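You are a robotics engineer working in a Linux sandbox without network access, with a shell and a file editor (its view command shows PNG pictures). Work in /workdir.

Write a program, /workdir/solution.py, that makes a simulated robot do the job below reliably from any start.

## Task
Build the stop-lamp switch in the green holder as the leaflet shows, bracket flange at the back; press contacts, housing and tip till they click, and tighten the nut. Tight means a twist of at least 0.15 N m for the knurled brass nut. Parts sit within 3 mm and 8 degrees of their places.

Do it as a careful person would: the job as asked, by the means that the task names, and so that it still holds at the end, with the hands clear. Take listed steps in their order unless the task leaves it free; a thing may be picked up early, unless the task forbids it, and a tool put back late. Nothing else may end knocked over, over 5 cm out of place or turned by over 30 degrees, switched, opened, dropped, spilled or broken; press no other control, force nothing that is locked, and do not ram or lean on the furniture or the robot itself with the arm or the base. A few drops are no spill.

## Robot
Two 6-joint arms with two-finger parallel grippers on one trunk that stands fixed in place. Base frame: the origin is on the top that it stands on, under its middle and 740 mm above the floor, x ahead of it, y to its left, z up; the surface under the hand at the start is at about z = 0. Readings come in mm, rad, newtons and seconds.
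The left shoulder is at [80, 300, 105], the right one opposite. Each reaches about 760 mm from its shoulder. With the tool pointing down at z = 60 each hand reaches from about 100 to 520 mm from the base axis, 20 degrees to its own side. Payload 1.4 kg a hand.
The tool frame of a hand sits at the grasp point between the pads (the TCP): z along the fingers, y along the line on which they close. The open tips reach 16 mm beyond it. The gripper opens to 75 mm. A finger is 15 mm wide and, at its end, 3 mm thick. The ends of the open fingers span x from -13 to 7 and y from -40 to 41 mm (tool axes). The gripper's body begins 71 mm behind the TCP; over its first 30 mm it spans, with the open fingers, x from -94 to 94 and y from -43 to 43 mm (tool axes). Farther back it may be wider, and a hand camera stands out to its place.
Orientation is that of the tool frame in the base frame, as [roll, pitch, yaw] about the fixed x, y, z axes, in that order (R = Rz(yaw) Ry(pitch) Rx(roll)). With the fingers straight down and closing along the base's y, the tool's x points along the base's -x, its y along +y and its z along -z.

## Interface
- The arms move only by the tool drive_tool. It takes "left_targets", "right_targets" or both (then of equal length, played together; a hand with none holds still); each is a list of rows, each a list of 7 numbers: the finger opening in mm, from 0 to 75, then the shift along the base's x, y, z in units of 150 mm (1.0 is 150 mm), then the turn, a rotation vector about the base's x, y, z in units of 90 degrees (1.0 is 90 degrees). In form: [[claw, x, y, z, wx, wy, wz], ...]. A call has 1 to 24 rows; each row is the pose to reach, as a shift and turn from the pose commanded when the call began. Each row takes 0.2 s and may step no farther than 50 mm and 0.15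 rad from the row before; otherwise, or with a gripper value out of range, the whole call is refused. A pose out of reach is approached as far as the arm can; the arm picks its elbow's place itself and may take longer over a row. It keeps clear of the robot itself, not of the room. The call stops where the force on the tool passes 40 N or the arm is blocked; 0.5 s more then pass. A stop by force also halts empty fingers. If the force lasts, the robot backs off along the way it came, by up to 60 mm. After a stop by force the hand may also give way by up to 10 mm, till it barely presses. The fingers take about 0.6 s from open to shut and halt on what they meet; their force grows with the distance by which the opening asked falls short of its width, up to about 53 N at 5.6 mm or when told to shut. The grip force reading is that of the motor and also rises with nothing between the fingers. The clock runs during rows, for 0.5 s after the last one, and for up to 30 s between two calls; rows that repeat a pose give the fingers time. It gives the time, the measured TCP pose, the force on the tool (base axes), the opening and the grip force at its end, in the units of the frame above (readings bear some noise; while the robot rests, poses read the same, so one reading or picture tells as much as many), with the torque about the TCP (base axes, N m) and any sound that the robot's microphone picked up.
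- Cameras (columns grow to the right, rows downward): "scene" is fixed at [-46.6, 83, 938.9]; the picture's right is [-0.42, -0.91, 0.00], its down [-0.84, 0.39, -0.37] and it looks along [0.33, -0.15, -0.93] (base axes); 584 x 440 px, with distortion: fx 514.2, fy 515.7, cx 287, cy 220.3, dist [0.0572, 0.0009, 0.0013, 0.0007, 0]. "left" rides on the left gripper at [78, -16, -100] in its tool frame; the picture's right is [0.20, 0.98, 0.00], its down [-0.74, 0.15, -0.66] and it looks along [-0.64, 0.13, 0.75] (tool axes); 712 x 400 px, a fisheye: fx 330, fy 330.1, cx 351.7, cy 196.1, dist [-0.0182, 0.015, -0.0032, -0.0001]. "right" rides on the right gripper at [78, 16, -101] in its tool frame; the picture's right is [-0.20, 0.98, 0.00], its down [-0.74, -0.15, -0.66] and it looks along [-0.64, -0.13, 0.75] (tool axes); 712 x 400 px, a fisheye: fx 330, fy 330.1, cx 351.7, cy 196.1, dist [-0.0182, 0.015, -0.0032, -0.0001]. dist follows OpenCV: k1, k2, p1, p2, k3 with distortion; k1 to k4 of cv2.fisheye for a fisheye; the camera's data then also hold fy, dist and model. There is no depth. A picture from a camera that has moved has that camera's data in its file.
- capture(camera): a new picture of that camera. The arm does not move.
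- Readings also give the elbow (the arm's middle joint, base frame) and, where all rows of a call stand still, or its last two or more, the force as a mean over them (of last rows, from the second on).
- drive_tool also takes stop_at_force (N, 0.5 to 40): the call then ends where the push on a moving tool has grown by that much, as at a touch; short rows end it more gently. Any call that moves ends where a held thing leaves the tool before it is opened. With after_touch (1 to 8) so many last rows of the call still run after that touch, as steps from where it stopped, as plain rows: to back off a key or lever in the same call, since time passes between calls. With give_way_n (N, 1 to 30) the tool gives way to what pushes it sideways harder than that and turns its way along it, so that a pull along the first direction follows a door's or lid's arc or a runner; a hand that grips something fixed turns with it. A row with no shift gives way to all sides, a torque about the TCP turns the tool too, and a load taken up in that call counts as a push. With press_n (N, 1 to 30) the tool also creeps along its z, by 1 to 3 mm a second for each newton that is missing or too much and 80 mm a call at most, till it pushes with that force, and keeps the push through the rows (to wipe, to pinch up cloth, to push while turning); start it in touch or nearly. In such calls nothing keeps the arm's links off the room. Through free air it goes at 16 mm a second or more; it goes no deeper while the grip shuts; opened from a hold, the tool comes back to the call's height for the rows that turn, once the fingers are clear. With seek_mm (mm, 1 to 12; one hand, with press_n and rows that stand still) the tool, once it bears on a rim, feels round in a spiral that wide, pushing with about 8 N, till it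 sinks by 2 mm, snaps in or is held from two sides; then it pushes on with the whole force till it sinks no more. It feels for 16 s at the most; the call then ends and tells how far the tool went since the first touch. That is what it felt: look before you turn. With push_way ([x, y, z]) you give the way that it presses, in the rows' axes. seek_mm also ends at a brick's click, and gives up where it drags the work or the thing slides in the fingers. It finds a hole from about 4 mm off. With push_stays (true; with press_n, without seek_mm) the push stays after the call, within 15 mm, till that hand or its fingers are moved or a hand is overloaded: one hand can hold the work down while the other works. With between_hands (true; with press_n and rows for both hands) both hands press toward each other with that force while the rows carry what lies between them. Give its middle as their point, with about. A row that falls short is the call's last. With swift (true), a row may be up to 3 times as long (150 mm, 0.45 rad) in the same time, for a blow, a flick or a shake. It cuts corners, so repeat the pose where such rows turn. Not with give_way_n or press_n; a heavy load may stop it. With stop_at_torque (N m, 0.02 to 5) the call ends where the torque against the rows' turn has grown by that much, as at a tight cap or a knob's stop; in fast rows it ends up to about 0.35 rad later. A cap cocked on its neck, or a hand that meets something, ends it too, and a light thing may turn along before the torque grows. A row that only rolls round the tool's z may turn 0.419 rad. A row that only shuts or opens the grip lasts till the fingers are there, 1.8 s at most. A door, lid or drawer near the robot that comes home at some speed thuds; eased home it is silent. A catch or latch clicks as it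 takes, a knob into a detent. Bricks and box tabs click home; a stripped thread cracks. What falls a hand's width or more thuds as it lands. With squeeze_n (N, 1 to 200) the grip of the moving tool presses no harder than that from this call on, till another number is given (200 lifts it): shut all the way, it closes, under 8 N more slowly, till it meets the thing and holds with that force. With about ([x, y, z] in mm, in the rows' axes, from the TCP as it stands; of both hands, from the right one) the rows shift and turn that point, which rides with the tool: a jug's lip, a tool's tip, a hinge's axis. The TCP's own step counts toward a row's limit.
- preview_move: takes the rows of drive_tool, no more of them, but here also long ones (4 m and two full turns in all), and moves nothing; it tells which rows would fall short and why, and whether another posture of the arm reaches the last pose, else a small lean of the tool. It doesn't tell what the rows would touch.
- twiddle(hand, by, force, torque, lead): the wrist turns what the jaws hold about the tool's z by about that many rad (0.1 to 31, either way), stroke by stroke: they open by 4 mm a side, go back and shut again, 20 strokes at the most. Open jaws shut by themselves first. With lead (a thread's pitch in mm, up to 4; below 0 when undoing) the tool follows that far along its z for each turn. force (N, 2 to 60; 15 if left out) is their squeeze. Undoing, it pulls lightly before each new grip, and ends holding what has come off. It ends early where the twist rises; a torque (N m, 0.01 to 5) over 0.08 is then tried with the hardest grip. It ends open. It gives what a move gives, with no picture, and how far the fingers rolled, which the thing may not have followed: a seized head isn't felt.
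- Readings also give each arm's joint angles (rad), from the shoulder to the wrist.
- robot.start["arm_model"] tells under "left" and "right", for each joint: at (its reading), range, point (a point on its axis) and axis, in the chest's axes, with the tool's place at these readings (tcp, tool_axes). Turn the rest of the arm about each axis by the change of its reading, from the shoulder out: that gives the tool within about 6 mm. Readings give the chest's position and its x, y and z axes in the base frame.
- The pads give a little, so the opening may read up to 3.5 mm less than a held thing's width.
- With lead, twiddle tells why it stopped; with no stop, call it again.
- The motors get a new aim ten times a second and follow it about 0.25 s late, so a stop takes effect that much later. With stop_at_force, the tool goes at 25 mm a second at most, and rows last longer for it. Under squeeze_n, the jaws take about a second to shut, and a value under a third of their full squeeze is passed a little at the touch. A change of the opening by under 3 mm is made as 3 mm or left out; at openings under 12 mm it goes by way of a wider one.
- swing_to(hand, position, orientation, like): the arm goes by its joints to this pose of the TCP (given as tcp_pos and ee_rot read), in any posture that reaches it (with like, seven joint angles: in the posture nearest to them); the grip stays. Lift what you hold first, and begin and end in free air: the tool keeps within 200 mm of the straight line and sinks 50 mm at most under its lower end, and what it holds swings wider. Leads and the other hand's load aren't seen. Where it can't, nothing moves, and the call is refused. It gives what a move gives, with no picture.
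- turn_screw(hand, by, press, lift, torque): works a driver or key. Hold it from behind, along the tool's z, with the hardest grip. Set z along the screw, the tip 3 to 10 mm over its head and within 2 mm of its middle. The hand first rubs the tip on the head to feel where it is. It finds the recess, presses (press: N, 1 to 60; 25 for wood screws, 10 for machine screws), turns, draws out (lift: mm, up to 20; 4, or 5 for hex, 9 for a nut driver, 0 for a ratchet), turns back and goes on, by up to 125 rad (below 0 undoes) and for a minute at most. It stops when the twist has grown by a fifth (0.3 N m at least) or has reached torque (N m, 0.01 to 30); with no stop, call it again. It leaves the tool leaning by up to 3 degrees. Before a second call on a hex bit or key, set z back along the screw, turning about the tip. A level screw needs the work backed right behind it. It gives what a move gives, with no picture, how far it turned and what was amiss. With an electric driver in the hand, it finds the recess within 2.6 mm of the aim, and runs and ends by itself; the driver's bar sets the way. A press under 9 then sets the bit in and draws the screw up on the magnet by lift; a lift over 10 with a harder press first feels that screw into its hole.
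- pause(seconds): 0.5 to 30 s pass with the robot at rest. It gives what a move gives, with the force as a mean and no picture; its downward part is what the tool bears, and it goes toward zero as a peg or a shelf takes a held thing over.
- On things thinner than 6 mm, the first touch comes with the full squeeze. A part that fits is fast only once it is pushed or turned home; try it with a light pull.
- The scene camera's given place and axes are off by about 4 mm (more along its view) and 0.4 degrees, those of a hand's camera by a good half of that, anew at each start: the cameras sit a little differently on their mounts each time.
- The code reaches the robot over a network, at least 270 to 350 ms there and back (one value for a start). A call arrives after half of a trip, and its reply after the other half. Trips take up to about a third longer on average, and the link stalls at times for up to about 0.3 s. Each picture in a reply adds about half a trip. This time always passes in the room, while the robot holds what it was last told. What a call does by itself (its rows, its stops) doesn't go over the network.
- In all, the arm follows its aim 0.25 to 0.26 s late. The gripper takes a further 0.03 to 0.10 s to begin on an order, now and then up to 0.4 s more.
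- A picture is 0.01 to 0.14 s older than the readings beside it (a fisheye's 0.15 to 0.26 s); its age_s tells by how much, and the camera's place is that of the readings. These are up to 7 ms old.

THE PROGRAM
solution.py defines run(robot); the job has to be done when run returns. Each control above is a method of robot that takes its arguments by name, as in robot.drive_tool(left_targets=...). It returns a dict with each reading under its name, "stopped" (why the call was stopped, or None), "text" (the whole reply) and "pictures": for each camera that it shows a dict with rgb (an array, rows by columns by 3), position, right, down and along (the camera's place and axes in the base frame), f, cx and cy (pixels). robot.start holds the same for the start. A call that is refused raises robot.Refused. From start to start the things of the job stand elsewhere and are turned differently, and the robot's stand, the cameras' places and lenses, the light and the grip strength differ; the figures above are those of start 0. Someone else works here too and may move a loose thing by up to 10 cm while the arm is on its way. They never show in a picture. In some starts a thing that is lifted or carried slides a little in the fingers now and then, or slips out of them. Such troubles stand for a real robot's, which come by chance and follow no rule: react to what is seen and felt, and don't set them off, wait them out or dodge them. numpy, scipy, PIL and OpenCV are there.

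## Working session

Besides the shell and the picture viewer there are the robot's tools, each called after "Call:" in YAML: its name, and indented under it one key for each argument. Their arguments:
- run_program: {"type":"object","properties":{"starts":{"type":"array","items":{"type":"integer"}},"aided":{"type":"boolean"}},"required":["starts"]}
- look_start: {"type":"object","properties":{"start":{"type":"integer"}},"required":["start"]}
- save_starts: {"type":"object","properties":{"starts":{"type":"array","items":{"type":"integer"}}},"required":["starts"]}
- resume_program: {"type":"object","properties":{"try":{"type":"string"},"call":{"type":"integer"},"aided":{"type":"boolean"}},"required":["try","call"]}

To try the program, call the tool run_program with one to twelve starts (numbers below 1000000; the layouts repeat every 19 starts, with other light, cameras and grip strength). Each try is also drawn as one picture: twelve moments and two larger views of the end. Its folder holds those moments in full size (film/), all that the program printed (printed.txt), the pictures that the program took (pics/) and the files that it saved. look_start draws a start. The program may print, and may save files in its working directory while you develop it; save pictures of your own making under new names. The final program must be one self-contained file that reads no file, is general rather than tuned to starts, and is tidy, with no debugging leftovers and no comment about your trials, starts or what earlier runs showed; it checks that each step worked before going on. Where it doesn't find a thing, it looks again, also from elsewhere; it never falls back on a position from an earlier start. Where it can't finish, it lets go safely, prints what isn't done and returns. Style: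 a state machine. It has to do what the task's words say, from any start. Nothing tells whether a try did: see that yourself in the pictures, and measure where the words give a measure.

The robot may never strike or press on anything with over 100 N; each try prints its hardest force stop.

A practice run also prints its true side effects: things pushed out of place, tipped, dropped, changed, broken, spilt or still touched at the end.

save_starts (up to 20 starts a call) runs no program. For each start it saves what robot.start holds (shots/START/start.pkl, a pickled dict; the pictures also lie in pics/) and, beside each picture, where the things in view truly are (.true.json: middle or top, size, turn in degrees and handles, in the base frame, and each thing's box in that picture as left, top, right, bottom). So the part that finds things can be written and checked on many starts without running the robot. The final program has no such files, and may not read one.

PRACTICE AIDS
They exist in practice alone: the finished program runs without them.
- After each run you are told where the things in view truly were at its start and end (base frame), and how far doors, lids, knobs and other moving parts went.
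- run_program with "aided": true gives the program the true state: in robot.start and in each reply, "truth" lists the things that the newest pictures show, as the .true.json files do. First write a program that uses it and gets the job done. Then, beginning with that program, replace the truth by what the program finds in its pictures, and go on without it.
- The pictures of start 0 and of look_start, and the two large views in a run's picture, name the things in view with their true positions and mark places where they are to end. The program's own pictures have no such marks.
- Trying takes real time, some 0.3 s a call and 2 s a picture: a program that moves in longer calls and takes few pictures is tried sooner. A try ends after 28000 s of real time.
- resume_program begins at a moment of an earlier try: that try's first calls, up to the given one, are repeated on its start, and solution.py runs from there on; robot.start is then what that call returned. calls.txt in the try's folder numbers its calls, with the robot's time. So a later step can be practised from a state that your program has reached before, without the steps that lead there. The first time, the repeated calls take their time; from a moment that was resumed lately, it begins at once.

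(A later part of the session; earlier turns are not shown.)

```bash
cd /workdir && ls && cat build.sh && wc -l src/*.py && cat src/a_geometry.py
```

```text
build.sh
cal1.pkl
cal1.py
cal2.py
cal3.py
cal4.py
cal5.py
dev.py
exp
finger.pkl
kin.py
pics
runs
sheet.py
shots
solution.py
src
start0
t.py
tools.py
v
views.pkl
#!/bin/bash
# build.sh [exp file]: concatenates src into solution.py, plus an optional development tail
cd /workdir; cat src/*.py "$@" > solution.py; python3 -m py_compile solution.py && rm -rf __pycache__/solution*
  200 src/a_geometry.py
  263 src/b_vision.py
  119 src/c_models.py
  243 src/d_arm.py
  825 total
"""Builds the stop-lamp switch in the green holder, step by step as on the leaflet.

The right hand assembles. The left hand is a second eye and fetches parts that lie too far
left. The arms' readings are some degrees off, so every pose that matters is measured by
fitting edge models of the fixtures, the parts and the fingers to the hand cameras' pictures.
Lengths are in mm, angles in rad, and poses are 4 x 4 matrices in the base frame.
"""
import itertools

import cv2
import numpy as np
from scipy.optimize import least_squares
from scipy.spatial import ConvexHull, cKDTree
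from scipy.spatial.transform import Rotation

DEG = np.pi / 180
X, Y, Z = np.eye(3)


# ---------------------------------------------------------------------------- rigid poses

def turn(vector):
    return cv2.Rodrigues(np.asarray(vector, float))[0]


def rotvec(matrix):
    return Rotation.from_matrix(matrix[:3, :3]).as_rotvec()


def pose(position=(0, 0, 0), rotation=None):
    result = np.eye(4)
    result[:3, 3] = position
    if rotation is not None:
        result[:3, :3] = rotation
    return result


def spun(axis, angle):
    return pose(rotation=turn(np.asarray(axis, float) * angle))


def inverse(t):
    return pose(-t[:3, :3].T @ t[:3, 3], t[:3, :3].T)


def carry(t, points):
    return np.asarray(points, float) @ t[:3, :3].T + t[:3, 3]


def shifted(t, shift):
    return pose(t[:3, 3] + shift, t[:3, :3])


def nudged(t, step):
    """The pose shifted by step[:3] and turned about its own origin by step[3:]."""
    return pose(t[:3, 3] + step[:3], turn(step[3:]) @ t[:3, :3])


def gap(t, reference):
    """The step that nudges reference onto t."""
    return np.r_[t[:3, 3] - reference[:3, 3], rotvec(t[:3, :3] @ reference[:3, :3].T)]


def norm(vector):
    return float(np.linalg.norm(vector))


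def unit(vectors):
    vectors = np.asarray(vectors, float)
    return vectors / (np.linalg.norm(vectors, axis=-1, keepdims=True) + 1e-12)


def angle_between(a, b):
    return float(np.arccos(np.clip(unit(a) @ unit(b), -1, 1)))


def heading(vector):
    return float(np.arctan2(vector[1], vector[0]))


def wrap(angle, period=2 * np.pi):
    return (angle + period / 2) % period - period / 2


def turn_onto(a, b):
    """The smallest rotation that takes direction a to direction b."""
    return turn(unit(np.cross(a, b)) * angle_between(a, b))


def stiffness(shift, twist, axes=np.eye(3)):
    """Inverse covariance of a pose from its spreads along and about the given axes."""
    result = np.zeros((6, 6))
    result[:3, :3] = axes @ np.diag(np.ones(3) / np.square(shift)) @ axes.T
    result[3:, 3:] = axes @ np.diag(np.ones(3) / np.square(twist)) @ axes.T
    return result


# ---------------------------------------------------------------------------- shapes

class Shape:
    """Convex solids, for hiding and touching, and the edges that a camera sees on them."""

    FACETS = 16

    def __init__(self, spacing=1.2):
        self.spacing = spacing
        self.points = np.zeros((0, 3))
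        self.tangents = np.zeros((0, 3))
        self.solids = []
        self.corners = []
        self.tints = []
        self.cones = []

    def line(self, a, b):
        a, b = np.asarray(a, float), np.asarray(b, float)
        count = max(1, int(norm(b - a) / self.spacing - 0.37))
        shares = (np.arange(count) + 1) / (count + 1)
        self.points = np.vstack([self.points, a + shares[:, None] * (b - a)])
        self.tangents = np.vstack([self.tangents, np.tile(unit(b - a), (count, 1))])
        return self

    def path(self, corners):
        for a, b in zip(corners, corners[1:]):
            self.line(a, b)
        return self

    def rim(self, dx, dy, z, at=(0, 0)):
        corners = [(at[0] + i * dx / 2, at[1] + j * dy / 2, z)
                   for i, j in ((1, 1), (-1, 1), (-1, -1), (1, -1), (1, 1))]
        return self.path(corners)

    def ring(self, diameter, z, at=(0, 0)):
        count = max(12, int(np.pi * diameter / self.spacing + 0.37))
        angles = np.arange(count) * 2 * np.pi / count
        out = np.c_[np.cos(angles), np.sin(angles), np.zeros(count)]
        self.points = np.vstack([self.points, out * diameter / 2 + [at[0], at[1], z]])
        self.tangents = np.vstack([self.tangents, np.cross(Z, out)])
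        return self

    def solid(self, corners, tint=None):
        corners = np.asarray(corners, float)
        self.solids.append(np.unique(ConvexHull(corners).equations.round(6), axis=0))
        self.corners.append(corners)
        self.tints.append(tint)
        return self

    def box(self, dx, dy, z0, z1, tint=None, at=(0, 0), rims=(0, 1)):
        feet = [(at[0] + i * dx / 2, at[1] + j * dy / 2) for i in (-1, 1) for j in (-1, 1)]
        for index in rims:
            self.rim(dx, dy, (z0, z1)[index], at)
        if z1 - z0 > 2.5:
            for x, y in feet:
                self.line((x, y, z0), (x, y, z1))
        return self.solid([(x, y, z) for x, y in feet for z in (z0, z1)], tint)

    def cone(self, d0, d1, z0, z1, tint=None, at=(0, 0), rims=(0, 1)):
        for index in rims:
            self.ring((d0, d1)[index], (z0, z1)[index], at)
        if z1 - z0 > 2.5:
            self.cones.append((np.array(at, float), d0 / 2, d1 / 2, z0, z1))
        angles = np.arange(self.FACETS) * 2 * np.pi / self.FACETS
        return self.solid([(at[0] + d / 2 * np.cos(a), at[1] + d / 2 * np.sin(a), z)
                           for d, z in ((d0, z0), (d1, z1)) for a in angles], tint)

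    def edges(self, eye):
        """Edge points and tangents, with the outlines that round solids show to this eye."""
        points, tangents = [self.points], [self.tangents]
        for at, r0, r1, z0, z1 in self.cones:
            way = eye[:2] - at
            reach = (r0 + (r1 - r0) * (eye[2] - z0) / (z1 - z0)) / (norm(way) + 1e-9)
            count = max(2, int((z1 - z0) / self.spacing - 0.37))
            shares = (np.arange(count)[:, None] + 1) / (count + 1)
            for side in (-1, 1):
                angle = heading(way) + side * np.arccos(np.clip(reach, -1, 1))
                out = np.array([np.cos(angle), np.sin(angle)])
                a, b = np.r_[at + r0 * out, z0], np.r_[at + r1 * out, z1]
                points.append(a + shares * (b - a))
                tangents.append(np.tile(unit(b - a), (count, 1)))
        return np.vstack(points), np.vstack(tangents)

    def first_hits(self, starts, ends, grow):
        """For each segment and solid, the share of the way at which it enters (inf: never)."""
        result = np.full((len(starts), len(self.solids)), np.inf)
        for index, planes in enumerate(self.solids):
            height = starts @ planes[:, :3].T + planes[:, 3] - grow
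            climb = (ends - starts) @ planes[:, :3].T
            share = -height / np.where(np.abs(climb) < 1e-9, 1e-9, climb)
            enter = np.where(climb <= -1e-9, share, 0).max(axis=1).clip(0)
            leave = np.where(climb > -1e-9, share, 1).min(axis=1).clip(None, 1)
            result[:, index] = np.where(enter < leave, enter, np.inf)
        return result

    def hides(self, points, eye, grow=-0.08):
        ends = np.broadcast_to(eye, points.shape)
        return np.isfinite(self.first_hits(points, ends, grow)).any(axis=1)

    def distance(self, points):
        """A lower bound of each point's distance from the shape, negative inside it."""
        return np.min([(points @ planes[:, :3].T + planes[:, 3]).max(axis=1)
                       for planes in self.solids], axis=0)
```

```bash
cd /workdir && cat src/b_vision.py src/c_models.py
```

```text
# ---------------------------------------------------------------------------- pictures

class View:
    """One picture with its lens, its camera's pose and the things that may hide others."""

    def __init__(self, picture):
        self.rgb = np.ascontiguousarray(picture["rgb"])
        self.smooth = cv2.GaussianBlur(self.rgb.astype(np.float32), (0, 0), 0.6)
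        self.focal = np.array([picture["f"], picture.get("fy", picture["f"])])
        self.middle = np.array([picture["cx"], picture["cy"]])
        self.dist = np.asarray(picture.get("dist", np.zeros(5)), float)
        self.fisheye = picture.get("model") == "fisheye"
        axes = np.array([picture[key] for key in ("right", "down", "along")], float).T
        self.pose = pose(picture["position"], Rotation.from_matrix(axes).as_matrix())
        self.read_pose = self.pose.copy()
        dark = (self.smooth.max(axis=2) < 14).astype(np.uint8)
        rows, columns = np.indices(dark.shape)
        outer = np.hypot(columns - self.middle[0], rows - self.middle[1]) > 0.95 * self.focal[0]
        self.blind = cv2.dilate(dark * outer, np.ones((9, 9), np.uint8))
        self.hand = []

    @property
    def eye(self):
        return self.pose[:3, 3]

    def project(self, points):
        local = (np.asarray(points, float) - self.eye) @ self.pose[:3, :3]
        x, y, z = local[..., 0], local[..., 1], local[..., 2]
        k = self.dist
        if self.fisheye:
            radius = np.hypot(x, y) + 1e-9
            angle = np.arctan2(radius, z).clip(None, 1.6)
            s = angle * angle
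            gain = angle * (1 + s * (k[0] + s * (k[1] + s * (k[2] + s * k[3])))) / radius
            a, b = gain * x, gain * y
        else:
            x, y = x / np.maximum(z, 1), y / np.maximum(z, 1)
            s = x * x + y * y
            gain = 1 + s * (k[0] + s * (k[1] + s * k[4]))
            a = x * gain + 2 * k[2] * x * y + k[3] * (s + 2 * x * x)
            b = y * gain + k[2] * (s + 2 * y * y) + 2 * k[3] * x * y
        return np.stack([a, b], axis=-1) * self.focal + self.middle

    def ray(self, pixel):
        lens = np.array([[self.focal[0], 0, self.middle[0]], [0, self.focal[1], self.middle[1]],
                         [0, 0, 1]])
        pixels = np.asarray(pixel, float).reshape(-1, 1, 2)
        undo = cv2.fisheye.undistortPoints if self.fisheye else cv2.undistortPoints
        flat = undo(pixels, lens, self.dist).reshape(-1, 2)
        rays = unit(np.c_[flat, np.ones(len(flat))]) @ self.pose[:3, :3].T
        return rays.reshape(np.shape(pixel)[:-1] + (3,))

    def at_height(self, pixel, height):
        ray = self.ray(pixel)
        return self.eye + ray * ((height - self.eye[2]) / ray[..., 2:])

    def shows(self, pixels, margin=4):
        rows, columns = self.blind.shape
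        inside = ((pixels > margin) & (pixels < [columns - 1 - margin, rows - 1 - margin])).all(-1)
        cells = np.where(inside[..., None], pixels, 0).round().astype(int)
        return inside & (self.blind[cells[..., 1], cells[..., 0]] == 0)

    def hidden(self, points, others, grow=0.8):
        """Which points the camera's own hand or the other things cover."""
        result = np.zeros(len(points), bool)
        for shape, place in [(s, self.pose @ t) for s, t in self.hand] + list(others):
            back = inverse(place)
            result |= shape.hides(carry(back, points), carry(back, self.eye), grow)
        return result

    def seen_edges(self, shape, place, others=()):
        """Edge points and tangents of a shape, in its own frame, that this picture shows."""
        eye = carry(inverse(place), self.eye)
        points, tangents = shape.edges(eye)
        keep = ~shape.hides(points, eye) & self.shows(self.project(carry(place, points)))
        points, tangents = points[keep], tangents[keep]
        keep = ~self.hidden(carry(place, points), others)
        return points[keep], tangents[keep]

    def outline(self, place, points, tangents):
        """Pixels of edge points, the edges' normals there and how little they are shortened."""
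        world = carry(place, points)
        pixels = self.project(world)
        along = (self.project(world + 0.1 * tangents @ place[:3, :3].T) - pixels) * 10
        full = self.focal[0] / np.linalg.norm(world - self.eye, axis=1)
        length = np.linalg.norm(along, axis=1) / full
        along = unit(along)
        return pixels, np.c_[-along[:, 1], along[:, 0]], length.clip(0, 1)

    def find_edges(self, pixels, normals, reach):
        """For each pixel, the offset along its normal to the likeliest edge, and its contrast."""
        steps = np.arange(-np.ceil(reach) - 1.5, np.ceil(reach) + 1.6, 0.5)
        line = pixels[:, None] + steps[:, None] * normals[:, None]
        side = np.c_[normals[:, 1], -normals[:, 0]][:, None]
        profile = sum(sample(self.smooth, line + offset * side) for offset in (-1, 0, 1)) / 3
        slope = np.linalg.norm(profile[:, 2:] - profile[:, :-2], axis=2)
        before, here, after = slope[:, :-2], slope[:, 1:-1], slope[:, 2:]
        places = steps[2:-2]
        merit = np.sqrt(here) * ((here >= before) & (here > after))
        merit = merit * np.exp(-0.5 * np.square(places / (0.75 * reach)))
        rows, best = np.arange(len(pixels)), merit.argmax(axis=1)
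        a, b, c = before[rows, best], here[rows, best], after[rows, best]
        offsets = places[best] + (0.25 * (c - a) / np.maximum(2 * b - a - c, 1e-6)).clip(-.3, .3)
        return offsets, b * (merit[rows, best] > 0)


def sample(image, pixels):
    pixels = np.asarray(pixels, np.float32)
    return cv2.remap(image, pixels[..., 0], pixels[..., 1], cv2.INTER_CUBIC,
                     borderMode=cv2.BORDER_REPLICATE)


def lonely(pixels, normals):
    """Weights that fall for edge points with another, parallel edge right beside them."""
    weights = np.ones(len(pixels))
    a, b = cKDTree(pixels).query_pairs(3.2, output_type="ndarray").T
    across = np.abs(((pixels[a] - pixels[b]) * normals[a]).sum(axis=1))
    close = (np.abs((normals[a] * normals[b]).sum(axis=1)) > 0.9) & (across > 0.5) & (across < 2.4)
    weights[a[close]] = weights[b[close]] = 0.2
    return weights


def edge_terms(view, place, points, tangents, reach):
    """Misfit (px) of each edge point, its weight, and its slope against a move of the point."""
    pixels, normals, length = view.outline(place, points, tangents)
    offsets, contrast = view.find_edges(pixels, normals, reach)
    world = carry(place, points)
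    slopes = np.stack([((view.project(world + 0.05 * axis) - pixels) * normals).sum(axis=1) * 20
                       for axis in (X, Y, Z)], axis=1)
    clear = ((contrast - 3) / 9).clip(0, 1)
    weights = clear * length * lonely(pixels, normals) / (1 + np.square(offsets / (0.3 * reach))) ** 2
    return world, offsets, weights, slopes, clear


class Fit:
    """The outcome of a fit: the pose, what the edges alone tell of it and how well they agree."""

    def __init__(self, place, information, agreement, count):
        self.pose, self.information = place, information
        self.agreement, self.count = agreement, count


EDGE_NOISE = 0.9
WIDE, NARROW = (7, 5, 4, 3, 2.2, 1.6, 1.6), (3, 2.2, 1.6, 1.6)


def solve_pose(start, prior, firmness, gather, reaches):
    """Gauss-Newton steps on the edge terms that gather(pose, reach, afresh) yields."""
    place, information, agreement, count = start, np.zeros((6, 6)), 0.0, 0
    for index, reach in enumerate(reaches):
        terms = gather(place, reach, index % 2 == 0)
        if not terms:
            break
        world, offsets, weights, slopes, clear = (np.concatenate(t) for t in zip(*terms))
        rows = np.c_[slopes, np.cross(world - place[:3, 3], slopes)]
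        scale = 1 / (EDGE_NOISE * max(1, reach / 2)) ** 2
        information = scale * (rows.T * weights) @ rows
        pull = scale * (rows.T * weights) @ offsets - firmness @ gap(place, prior)
        place = nudged(place, np.linalg.solve(information + firmness, pull))
        agreement, count = float(np.mean(clear * (np.abs(offsets) < 0.8))), len(offsets)
    return Fit(place, information, agreement, count)


def fit_thing(views, shape, start, firmness, others=(), reaches=WIDE, prior=None):
    """The pose of a shape in pictures whose cameras' poses are known."""
    seen = []

    def gather(place, reach, afresh):
        if afresh:
            seen[:] = [(view, view.seen_edges(shape, place, others)) for view in views]
        return [edge_terms(view, place, *edges, reach) for view, edges in seen if len(edges[0]) > 3]

    return solve_pose(start, start if prior is None else prior, firmness, gather, reaches)


def fit_camera(view, things, firmness, others=(), reaches=WIDE, prior=None):
    """Moves a view's camera to where the things of known pose fit its picture."""
    seen = []

    def gather(place, reach, afresh):
        view.pose = place
        if afresh:
            seen[:] = [(at, view.seen_edges(shape, at, [t for t in things if t[1] is not at]
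                                            + list(others))) for shape, at in things]
        terms = [edge_terms(view, at, *edges, reach) for at, edges in seen if len(edges[0]) > 3]
        return [(world, offsets, weights, -slopes, clear)
                for world, offsets, weights, slopes, clear in terms]

    fit = solve_pose(view.pose, view.pose if prior is None else prior, firmness, gather, reaches)
    view.pose = fit.pose
    return fit


class Search:
    """Slides a shape's edges and colours over the part of a picture around one pixel."""

    BINS = 12

    def __init__(self, view, pixel, radius, span):
        self.view, self.radius = view, int(radius)
        self.half = self.radius + int(span)
        self.corner = np.round(pixel).astype(int) - self.half
        patch = self.cut(view.smooth, cv2.BORDER_REPLICATE)
        gx = cv2.Sobel(patch, cv2.CV_32F, 1, 0) / 8
        gy = cv2.Sobel(patch, cv2.CV_32F, 0, 1) / 8
        xx, xy, yy = (gx * gx).sum(axis=2), (gx * gy).sum(axis=2), (gy * gy).sum(axis=2)
        self.maps = []
        for angle in np.arange(self.BINS) * np.pi / self.BINS:
            c, s = np.cos(angle), np.sin(angle)
            across = np.sqrt(np.abs(c * c * xx + 2 * c * s * xy + s * s * yy))
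            along = np.sqrt(np.abs(s * s * xx - 2 * c * s * xy + c * c * yy))
            strength = np.maximum(across - 1.5 * along - 1, 0).astype(np.float32)
            self.maps.append(cv2.GaussianBlur(strength / (strength + 6), (0, 0), 0.9))

    def cut(self, image, border=cv2.BORDER_CONSTANT):
        move = np.float32([[1, 0, -self.corner[0]], [0, 1, -self.corner[1]]])
        return cv2.warpAffine(image, move, (2 * self.half + 1,) * 2, flags=cv2.INTER_NEAREST,
                              borderMode=border)

    def total(self, maps, pixels, weights):
        """The weighted mean of the maps under the pixels, for every shift of them."""
        size = 2 * self.radius + 1
        result = np.zeros((size, size), np.float32)
        cells = np.round(pixels - self.corner).astype(int) - self.radius
        for image, (u, v), weight in zip(maps, cells, weights):
            if 0 <= min(u, v) and max(u, v) + size <= len(image):
                result += np.float32(weight) * image[v:v + size, u:u + size]
        return result / max(np.sum(weights), 1e-6)

    def edge_scores(self, shape, place, most=160):
        eye = carry(inverse(place), self.view.eye)
        points, tangents = shape.edges(eye)
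        seen = np.flatnonzero(~shape.hides(points, eye))
        seen = seen[::1 + len(seen) // most]
        pixels, normals, length = self.view.outline(place, points[seen], tangents[seen])
        bins = np.round(np.arctan2(normals[:, 1], normals[:, 0]) / np.pi * self.BINS).astype(int)
        return self.total([self.maps[b % self.BINS] for b in bins], pixels, length)

    def peak(self, scores):
        row, column = np.unravel_index(scores.argmax(), scores.shape)
        return float(scores[row, column]), np.array([column, row]) - self.radius


def span_in(view, shape, place):
    """How far, in pixels, a shape reaches from its origin's pixel."""
    pixels = view.project(carry(place, np.vstack(shape.corners)))
    return min(np.abs(pixels - view.project(place[:3, 3])).max() * 1.25 + 6, 260)


def aim_camera(view, shape, place, radius, rolls):
    """Turns a view's camera till a shape of known pose lies on its picture."""
    start, target = view.pose, place[:3, 3]
    pixel = view.project(target)
    search = Search(view, pixel, radius, span_in(view, shape, place))
    best = (-1, start)
    for roll in rolls:
        view.pose = nudged(start, np.r_[0, 0, 0, unit(target - view.eye) * roll])
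        score, shift = search.peak(search.edge_scores(shape, place))
        swing = turn_onto(view.ray(pixel + shift), target - view.eye)
        best = max(best, (score, pose(view.eye, swing @ view.pose[:3, :3])), key=lambda b: b[0])
    view.pose = best[1]


# ---------------------------------------------------------------------------- the hands

MIRROR = np.diag([1.0, -1, 1, 1])
TIP = 16.0


def finger_shape():
    """The finger on the tool's +y side, shut."""
    def inner(x, z):
        return np.array([x, -0.3 + 0.047 * (TIP - z), z])

    front = [inner(6, z) for z in (TIP, -10.4, -46)]
    outer = [p + Y * thick for p, thick in zip(front, (3.25, 6.5, 19.4))]
    back = [inner(-4.4, TIP), inner(-22.9, -2), inner(-55.6, -40)]
    waist, root = inner(-30.1, -10.4), [inner(6, -56), inner(-75, -56)]
    shape = Shape(1.5).path(outer).path(back).line(front[0], front[2])
    shape.line(outer[0], front[0]).line(front[0], back[0])
    shape.solid(front[:2] + outer[:2] + back[:2] + [waist, back[0] + 3 * Y, back[1] + 4 * Y, waist + 5 * Y])
    return shape.solid([front[1], outer[1], waist, waist + 5 * Y] + root + [p + 22 * Y for p in root])


def palm_shape(side):
    """The gripper's body with the wrist, and the camera on its arm."""
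    y = 16 * side
    shape = Shape(12).box(92, 108, -101, -56, at=(-30, 0)).cone(76, 76, -215, -101)
    shape.box(34, 36, -122, -86, at=(80, y))
    return shape.solid([(x, y + dy, z + dz) for x, z in ((25, -150), (85, -122))
                        for dy in (-12, 12) for dz in (-14, 6)])


FINGER = finger_shape()


def finger_places(opening):
    return [pose(Y * opening / 2), MIRROR @ pose(Y * opening / 2)]


# ---------------------------------------------------------------------------- fixtures

def holder_shape():
    shape = Shape(1.6).box(63.4, 89.3, 0.5, 8, "grey").box(40, 47.9, 8, 23, "green")
    shape.rim(16.75, 28.7, 23).rim(8.25, 36.2, 8, (-25.8, 0))
    for x, y in itertools.product((-22, 22), (-36, 36)):
        shape.cone(7.5, 7.5, 8, 10.9, "grey", (x, y), rims=(1,))
    return shape


def rack_shape():
    shape = Shape(2).box(43.7, 118.4, 0.3, 5, "grey").box(28, 110.8, 5, 21.4, "grey")
    return shape.ring(5.9, 21.4, (0, -37.3))


def stand_shape():
    shape = Shape(1.8).box(43.9, 120, 0.3, 4.9, "grey").box(21.9, 18, 4.9, 28, "grey", (1.1, 31.6))
    shape.cone(10.6, 10.6, 28, 33.4, "grey", (0, 31.6)).cone(16.5, 16.5, 4.9, 17, "dark", (0, -32.3))
    return shape.cone(9.4, 9.4, 17, 21.8, "dark", (0, -32.3), rims=(1,))


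HOLDER, RACK, STAND = holder_shape(), rack_shape(), stand_shape()


# ---------------------------------------------------------------------------- parts

def base_shape():
    shape = Shape(1.2).box(12.6, 24.9, 0, 12, "white", rims=(0,)).box(28.1, 34.1, 12, 14.4, "white")
    shape.box(24.1, 30.1, 14.4, 18.9, "white", rims=(1,)).cone(5.2, 5.2, 18.9, 26, "white", rims=(0,))
    shape.cone(5.2, 3, 26, 28, "white", rims=())
    return shape.rim(9.15, 4.3, 18.9, (0, 8.95)).rim(9.15, 4.3, 18.9, (0, -8.95))


def contact_shape():
    return Shape(0.8).box(9.6, 1.3, 16.5, 28, "yellow", rims=(1,)).box(6.3, 1.3, 0, 16.5, "yellow", rims=(0,))


def spring_shape():
    return Shape(0.8).cone(8.2, 8.2, 0.2, 13.7, "dark")


def slider_shape():
    return Shape(1).box(15, 15, 0, 15.9, "yellow").ring(7.1, 15.9).rim(15, 15, 5.5).rim(15, 15, 8.9)


def plunger_shape():
    shape = Shape(1).cone(4.4, 4.4, 0, 6.5, "dark", rims=(0,)).cone(10.8, 10.8, 6.5, 8.2, "dark")
    return shape.cone(5.5, 5.5, 8.2, 39.5, "dark", rims=()).cone(5.5, 3.6, 39.5, 41, "dark", rims=(1,))


def housing_shape():
    shape = Shape(1.3).box(28.2, 34.1, 0, 34.9, "blue").cone(11.6, 11.6, 34.9, 49.5, "grey", rims=(0,))
    shape.cone(11.6, 9.75, 49.5, 51, "grey", rims=(1,)).ring(5.9, 51)
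    for y in (-14.3, 14.3):
        shape.box(16.5, 2.1, 34.9, 36.4, "blue", (0, y), rims=(1,))
    return shape


def bracket_shape():
    """The origin lies under the hole; the flange hangs down on the +x side."""
    profile = [(-14, 0), (-14, 2), (18, 2), (18, -20.1), (16, -20.1), (16, 0), (-14, 0)]
    shape = Shape(1.2).ring(12, 2)
    for y in (-13, 13):
        shape.path([(x, y, z) for x, z in profile])
    for x, z in profile[:5]:
        shape.line((x, -13, z), (x, 13, z))
    shape.solid(list(itertools.product((-14, 18), (-13, 13), (0, 2))), "yellow")
    return shape.solid(list(itertools.product((16, 18), (-13, 13), (-20.1, 2))), "yellow")


def washer_shape():
    return Shape(1.2).cone(23.8, 23.8, 0, 2, "grey").ring(12.5, 2)


def nut_shape():
    return Shape(1.2).cone(23.9, 23.9, 0, 8.8, "yellow").ring(11.7, 8.8)


def tip_shape():
    return Shape(1).cone(13.2, 13.2, 0, 10.5, "red", rims=(0,)).cone(13.2, 11.2, 10.5, 11.6, "red", rims=(1,))
```

```bash
cd /workdir && cat src/d_arm.py dev.py tools.py sheet.py
```

```text
# ---------------------------------------------------------------------------- arms

JOINTS = [0, 1, 3, 4, 5, 6]
FINGERS_DOWN = np.diag([-1.0, 1, -1])
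POSE_WEIGHT = np.array([1, 1, 1, 150, 150, 150])


class Chain:
    """An arm's kinematics, as the robot reads them or with errors in the joints' zeros and sag."""

    ERROR_SPREAD = np.array([0.02] + [0.035] * 5 + [0.01] * 3 + [1.0] * 3 + [0.004] * 3)

    def __init__(self, start, side):
        model = start["arm_model"][side]
        chest = np.array(start["chest position"], float).round()
        self.home = np.array(model["at"])[JOINTS]
        self.limits = np.array(model["range"])[JOINTS]
        self.points = np.array(model["point"])[JOINTS] + chest
        self.axes = unit(np.array(model["axis"])[JOINTS])
        self.tool = pose(model["tcp"] + chest,
                         Rotation.from_matrix(np.array(model["tool_axes"]).T).as_matrix())
        self.errors = None

    def plain(self, joints):
        rotation, shift, axes, points = np.eye(3), np.zeros(3), [], []
        for axis, point, angle in zip(self.axes, self.points, joints - self.home):
            axes.append(rotation @ axis)
            points.append(rotation @ point + shift)
            rotation = rotation @ turn(axis * angle)
            shift = points[-1] - rotation @ point
        tool, axes = pose(shift, rotation) @ self.tool, np.array(axes)
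        return tool, np.vstack([np.cross(axes, tool[:3, 3] - np.array(points)).T, axes.T])

    def forward(self, joints):
        """The tool's pose and its Jacobian."""
        tool, jacobian = self.plain(joints)
        if self.errors is None:
            return tool, jacobian
        sag = np.r_[0, self.errors[6:9] * jacobian[2, 1:4] / 300, 0, 0]
        tool, jacobian = self.plain(joints + self.errors[:6] + sag)
        return tool @ pose(self.errors[9:12], turn(self.errors[12:])), jacobian

    def guess(self, tool):
        """Joint angles from the arm's build, good enough to start from."""
        shoulder, elbow, wrist, hand = self.points[1], self.points[2], self.points[3], self.points[5]
        length = self.points[4, 2] - self.tool[2, 3]
        centre = tool[:3, 3] - length * tool[:3, 2]
        swing = heading(centre - self.points[0])
        local = turn(-Z * swing) @ tool[:3, :3]
        pitch = np.arctan2(-local[0, 2], -local[2, 2])
        local = turn(-Y * pitch) @ local
        roll = np.arctan2(local[1, 2], -local[2, 2])
        spin = heading(-(turn(-X * roll) @ local)[:, 0])
        drop = wrist[2] - self.points[4, 2]
        aim = np.array([norm((centre - self.points[0])[:2]) - (shoulder - self.points[0])[0],
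                        centre[2] - shoulder[2]]) + drop * np.array([np.sin(pitch), np.cos(pitch)])
        upper, fore = (elbow - shoulder)[::2], (wrist - elbow)[::2]
        bend = np.arccos(np.clip((aim @ aim - upper @ upper - fore @ fore)
                                 / (2 * norm(upper) * norm(fore)), -1, 1))
        rise = heading(aim) + np.arctan2(norm(fore) * np.sin(bend), norm(upper) + norm(fore) * np.cos(bend))
        first, second = heading(upper) - rise, bend - (heading(upper) - heading(fore))
        signs = np.sign([self.axes[0, 2], 1, 1, 1, self.axes[4, 0], self.axes[5, 2]])
        return self.home + signs * [swing, first, second, pitch - first - second, roll, spin]

    def solve(self, tool, joints=None):
        """The joint angles for a tool pose, limits aside; None where there are none."""
        joints = self.guess(tool) if joints is None else joints
        for _ in range(12):
            reached, jacobian = self.forward(joints)
            miss = gap(tool, reached) * POSE_WEIGHT
            if np.abs(miss).max() < 0.03:
                return joints
            weighted = jacobian * POSE_WEIGHT[:, None]
            step = np.linalg.solve(weighted.T @ weighted + 4 * np.eye(6), weighted.T @ miss)
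            joints = joints + step * min(1, 0.4 / np.abs(step).max())
        return None

    def room(self, joints):
        """How far the joints are from their nearest limit."""
        if joints is None:
            return -1.0
        return float(min((joints - self.limits[:, 0]).min(), (self.limits[:, 1] - joints).min()))


class Arm:
    """One arm: where its hand truly is, what it was last told, and its moves."""

    LAG = np.array([2, 4, 4, 9, 6, 10]) * 1e-3
    MOST_LAG = np.array([9, 13, 14, 22, 16, 20]) * 1e-3
    RUN_UP = np.array([12, 16, 22, 30, 22, 26]) * 1e-3
    LAST_WAY = np.array([1, 1, 1, -1, 1, 1])
    JOINT_STIFFNESS = np.array([80, 80, 80, 10, 10, 10]) * 1e3
    MARGIN = 0.04

    def __init__(self, robot, side):
        self.robot, self.side, self.reply = robot, side, robot.start
        self.sign = 1 if side == "right" else -1
        self.told, self.true = Chain(robot.start, side), Chain(robot.start, side)
        self.true.errors = np.zeros(15)
        self.palm = palm_shape(self.sign)
        lens = np.array([[-0.2031, -0.7385, -0.643], [0.9792, -0.1533, -0.1332], [0, -0.6565, 0.7543]])
        if side == "left":
            lens = np.diag([1, -1, 1]) @ lens @ np.diag([-1, 1, 1])
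        self.read_mount = pose([78.2, 16.2 * self.sign, -100], Rotation.from_matrix(lens).as_matrix())
        self.mount = shifted(self.read_mount, 1.5 * Z)
        self.read = self.told.home.copy()
        self.command = self.read.copy()
        self.bias = np.zeros(6)
        self.lead = self.LAG * self.LAST_WAY
        self.grip, self.opening = 75.0, 75.0
        self.sightings = []

    @property
    def joints(self):
        return self.read + self.bias

    @property
    def tool(self):
        return self.true.forward(self.joints)[0]

    @property
    def force(self):
        return np.array(self.reply[self.side + "_contact_force"], float)

    def solids(self, tool=None, opening=None):
        tool = self.tool if tool is None else tool
        places = finger_places(self.opening if opening is None else opening)
        return [(FINGER, tool @ place) for place in places] + [(self.palm, tool)]

    def reach(self, tool, joints=None):
        """The joint angles that truly bring the tool to a pose, or None."""
        joints = self.true.solve(tool, joints)
        return joints if self.true.room(joints) > self.MARGIN else None

    def take(self, reply):
        self.reply = reply
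        self.opening = float(reply[self.side + "_opening"])
        angles = np.array(reply[self.side + "_joint angles"], float)[JOINTS]
        tool = pose(reply[self.side + "_tcp_pos"],
                    Rotation.from_euler("xyz", reply[self.side + "_ee_rot"]).as_matrix())
        solved = self.told.solve(tool, angles)
        self.read = angles if solved is None else (angles + solved) / 2
        return reply

    def look(self):
        """A picture from the hand's camera, placed by the calibrated readings."""
        view = View(self.robot.capture(camera=self.side)["pictures"][self.side])
        solved = self.told.solve(view.read_pose @ inverse(self.read_mount), self.read)
        if solved is not None:
            self.read = (self.read + solved) / 2
        view.joints = self.read.copy()
        view.pose = self.tool @ self.mount
        view.hand = self.solids(inverse(self.mount))[:2] + [(CARRIAGE, inverse(self.mount))]
        return view

    def seen_at(self, view):
        """Takes the hand's pose from a view whose camera was fitted to a fixture."""
        joints = self.true.solve(view.pose @ inverse(self.mount), self.joints)
        if joints is not None:
            self.bias = joints - self.read

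    def rows(self, commands):
        origin = self.told.plain(self.command)[0]
        steps = [gap(self.told.plain(command)[0], origin) for command in commands]
        return [[float(v) for v in (self.grip, *step[:3] / 150, *step[3:] / (np.pi / 2))] for step in steps]

    def send(self, commands, **options):
        """Plays joint commands as rows; False if the robot ended the move early."""
        low, high = self.told.limits[:, 0] + 0.004, self.told.limits[:, 1] - 0.004
        commands = [np.clip(command, low, high) for command in commands]
        for first in range(0, len(commands), 20):
            batch = commands[first:first + 20]
            reply = self.robot.drive_tool(**{self.side + "_targets": self.rows(batch)}, **options)
            self.take(reply)
            self.command = batch[-1]
            if reply["stopped"]:
                self.command = self.read.copy()
                return False
        return True

    def spread(self, commands, pace):
        """Fills in rows between the commands, so that no row is longer than pace."""
        rows, last = [], self.command
        for command in commands:
            jacobian = self.told.plain((last + command) / 2)[1]
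            move = jacobian @ (command - last)
            count = int(np.ceil(max(norm(move[:3]) / pace, norm(move[3:]) / 0.115,
                                    np.abs(command - last)[:3].max() / 0.085, 1e-3)))
            rows += [last + (command - last) * (i + 1) / count for i in range(count)]
            last = command
        return rows

    def anchor(self):
        """In free air the command lies near the reading; mends the record where it doesn't."""
        lag = self.command - self.read
        if (np.abs(lag) > self.MOST_LAG).any():
            self.command = self.read + np.clip(lag, -self.LAG, self.LAG)

    def travel(self, waypoints, pace=32, settle=False):
        """Goes through joint waypoints in free air.

        With settle, every joint comes to rest from its usual side, so that friction and play
        leave the hand at the same offset from the command each time.
        """
        if np.abs(waypoints[-1] - self.joints).max() > 0.25:
            self.bias, self.lead = np.zeros(6), self.LAG * self.LAST_WAY
        end = waypoints[-1] + self.lead * settle
        commands = list(waypoints[:-1]) + [end - self.RUN_UP * self.LAST_WAY * settle]
        rows = self.spread(commands, pace)
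        if settle:
            rows += [rows[-1]] + [end - self.RUN_UP * self.LAST_WAY * s for s in (0.6, 0.25, 0.08, 0)]
        done = self.send(rows + [rows[-1]])
        self.anchor()
        return done

    def learn_lead(self):
        """After a settled move, notes how far the command leads the hand."""
        self.lead = self.command - self.joints

    def line(self, tool, stride=4):
        """Joint waypoints along the straight line to a pose, or None if it leaves the reach."""
        start, joints, waypoints = self.tool, self.joints, []
        step = gap(tool, start)
        count = int(np.ceil(max(norm(step[:3]) / stride, norm(step[3:]) / 0.06, 1e-3)))
        for index in range(count):
            joints = self.true.solve(nudged(start, step * (index + 1) / count), joints)
            if self.true.room(joints) < -0.03:
                return None
            waypoints.append(joints)
        return waypoints

    def load(self, joints, force):
        """How far the command must lead the joints for the tool to push with a force."""
        return self.true.forward(joints)[1][:3].T @ force / self.JOINT_STIFFNESS

    def set_grip(self, opening, **options):
        self.grip = float(np.clip(opening, 0, 75))
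        return self.send([self.command] * 3, **options)


CARRIAGE = Shape().box(100, 140, -101, -52, at=(-40, 0))
import glob,pickle,json,sys,time
for f in sorted(glob.glob('/workdir/src/*.py')): exec(compile(open(f).read(),f,'exec'))
from tools import grid
np.set_printoptions(precision=2,suppress=True,linewidth=160)
def draw(view,things,centre=None,half=60,sc=4,others=()):
    im=view.rgb[...,::-1]
    if centre is None: x0=y0=0;h,w=im.shape[:2]
    else:
        c=view.project(centre);x0,y0=int(c[0]-half),int(c[1]-half);h=w=2*half
    M=np.array([[sc,0,-x0*sc+(sc-1)/2],[0,sc,-y0*sc+(sc-1)/2]],float)
    o=cv2.warpAffine(im,M,(int(w*sc),int(h*sc)),flags=cv2.INTER_CUBIC)
    for s,t in things:
        p,tg=view.seen_edges(s,t,list(others)+[x for x in things if x[1] is not t])
        for u in view.project(carry(t,p))@M[:,:2].T+M[:,2]: cv2.circle(o,(int(u[0]*8),int(u[1]*8)),8,(0,0,255),-1,cv2.LINE_AA,3)
    return o
def tcp_of(r,side): return pose(r[side+'_tcp_pos'],Rotation.from_euler('xyz',r[side+'_ee_rot']).as_matrix())
def bundle(build,par,free,obs,iters=6,reaches=(3,2.5,2,1.6,1.6,1.6),firm=None,verbose=True):
    """obs: list of dict(view, place, others, move='camera'|'thing'|None, group)"""
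    par=dict(par)
    for it in range(iters):
        S=build(**par);Sd=[build(**{**par,k:par[k]+1e-3}) for k in free]
        groups={}
        for o in obs: groups.setdefault(o.get('group',id(o)),len(groups))
        n=len(free)+6*len(groups);H=np.eye(n)*1e-6;g=np.zeros(n);res=[]
        H[:len(free),:len(free)]+=np.eye(len(free))*2
        for o in obs:
            v,T=o['view'],o['place'];eye=carry(inverse(T),v.eye);P,Tg=S.edges(eye)
            keep=~S.hides(P,eye)&v.shows(v.project(carry(T,P)))&~v.hidden(carry(T,P),o.get('others',()))
            if keep.sum()<5: continue
            w,off,wt,sl,cl=edge_terms(v,T,P[keep],Tg[keep],reaches[min(it,len(reaches)-1)])
            A=np.zeros((keep.sum(),n))
            for j,s in enumerate(Sd):
                Pd=s.edges(eye)[0]
                if len(Pd)==len(P): A[:,j]=(((Pd-P)[keep]@T[:3,:3].T)*sl).sum(1)*1e3
            k=len(free)+6*groups[o.get('group',id(o))]
            if o['move']=='camera': A[:,k:k+6]=-np.c_[sl,np.cross(w-v.eye,sl)]
            elif o['move']=='thing': A[:,k:k+6]=np.c_[sl,np.cross(w-T[:3,3],sl)]
            H+=(A.T*wt)@A;g+=(A.T*wt)@off;res.append(np.sqrt((wt*off**2).sum()/wt.sum()))
            H[k:k+6,k:k+6]+=stiffness(5,.1) if firm is None else firm
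        d=np.linalg.solve(H,g)
        for j,k in enumerate(free): par[k]+=d[j]
        for o in obs:
            k=len(free)+6*groups[o.get('group',id(o))]
            if o['move']=='camera': o['view'].pose=nudged(o['view'].pose,d[k:k+6])
            elif o['move']=='thing': o['place']=nudged(o['place'],d[k:k+6])
    sd=np.sqrt(np.diag(np.linalg.inv(H)))*.5
    if verbose: print('rms',np.mean(res).round(3),{k:(round(float(par[k]),2),round(float(sd[j]),2)) for j,k in enumerate(free)})
    return par
import cv2,numpy as np,json,pickle
def project(cam,P):
    P=np.asarray(P,float); d=P-np.asarray(cam['position'])
    x=d@np.asarray(cam['right']); y=d@np.asarray(cam['down']); z=d@np.asarray(cam['along'])
    k=cam['dist']
    if cam['model']=='fisheye':
        r=np.hypot(x,y)+1e-9; t=np.arctan2(r,z); t2=t*t
        td=t*(1+t2*(k[0]+t2*(k[1]+t2*(k[2]+t2*k[3]))))
        a,b=td*x/r,td*y/r
    else:
        x=x/z;y=y/z;r2=x*x+y*y; g=1+r2*(k[0]+r2*(k[1]+r2*k[4]))
        a=x*g+2*k[2]*x*y+k[3]*(r2+2*x*x); b=y*g+k[2]*(r2+2*y*y)+2*k[3]*x*y
    return np.stack([cam['f']*a+cam['cx'],cam['fy']*b+cam['cy']],-1)
def top(cam,im,x0,x1,y0,y1,z=0,s=1.0):
    X,Y=np.meshgrid(np.arange(x1,x0,-1/s),np.arange(y1,y0,-1/s),indexing='ij')
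    uv=project(cam,np.stack([X,Y,np.full_like(X,z)],-1)).astype(np.float32)
    return cv2.remap(im,uv[...,0],uv[...,1],cv2.INTER_CUBIC)
def load(p):
    cam=json.load(open(p+'.json')); return cam,cv2.imread(p+'.png')
def vview(cam,im,P,half=25,n=300):
    C=np.asarray(cam['position']);P=np.asarray(P,float);a=P-C;D=np.linalg.norm(a);a/=D
    r=np.cross(a,[0,0,1]);r/=np.linalg.norm(r);d=np.cross(a,r)
    u=np.linspace(-half,half,n);U,V=np.meshgrid(u,u)
    uv=project(cam,P+U[...,None]*r+V[...,None]*d).astype(np.float32)
    return cv2.remap(im,uv[...,0],uv[...,1],cv2.INTER_LANCZOS4)
def grid(ims,cols):
    ims=list(ims)
    while len(ims)%cols: ims.append(ims[0]*0)
    return np.vstack([np.hstack(ims[k:k+cols]) for k in range(0,len(ims),cols)])
import sys,cv2,numpy as np,glob,os
# sheet.py out cols scale x0,y0,x1,y1 files...
out,cols,sc,box=sys.argv[1],int(sys.argv[2]),float(sys.argv[3]),sys.argv[4]
ims=[]
for f in sys.argv[5:]:
    im=cv2.imread(f)
    if box!='-':
        x0,y0,x1,y1=map(int,box.split(','));im=im[y0:y1,x0:x1]
    im=cv2.resize(im,None,fx=sc,fy=sc,interpolation=cv2.INTER_CUBIC)
    cv2.putText(im,os.path.basename(f)[:-4],(3,16),0,0.55,(0,0,255),2);ims.append(im)
h=max(i.shape[0] for i in ims);w=max(i.shape[1] for i in ims)
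ims=[cv2.copyMakeBorder(i,0,h-i.shape[0],0,w-i.shape[1],0) for i in ims]
while len(ims)%cols: ims.append(ims[0]*0)
cv2.imwrite('v/'+out+'.png',np.vstack([np.hstack(ims[k:k+cols]) for k in range(0,len(ims),cols)]))
```

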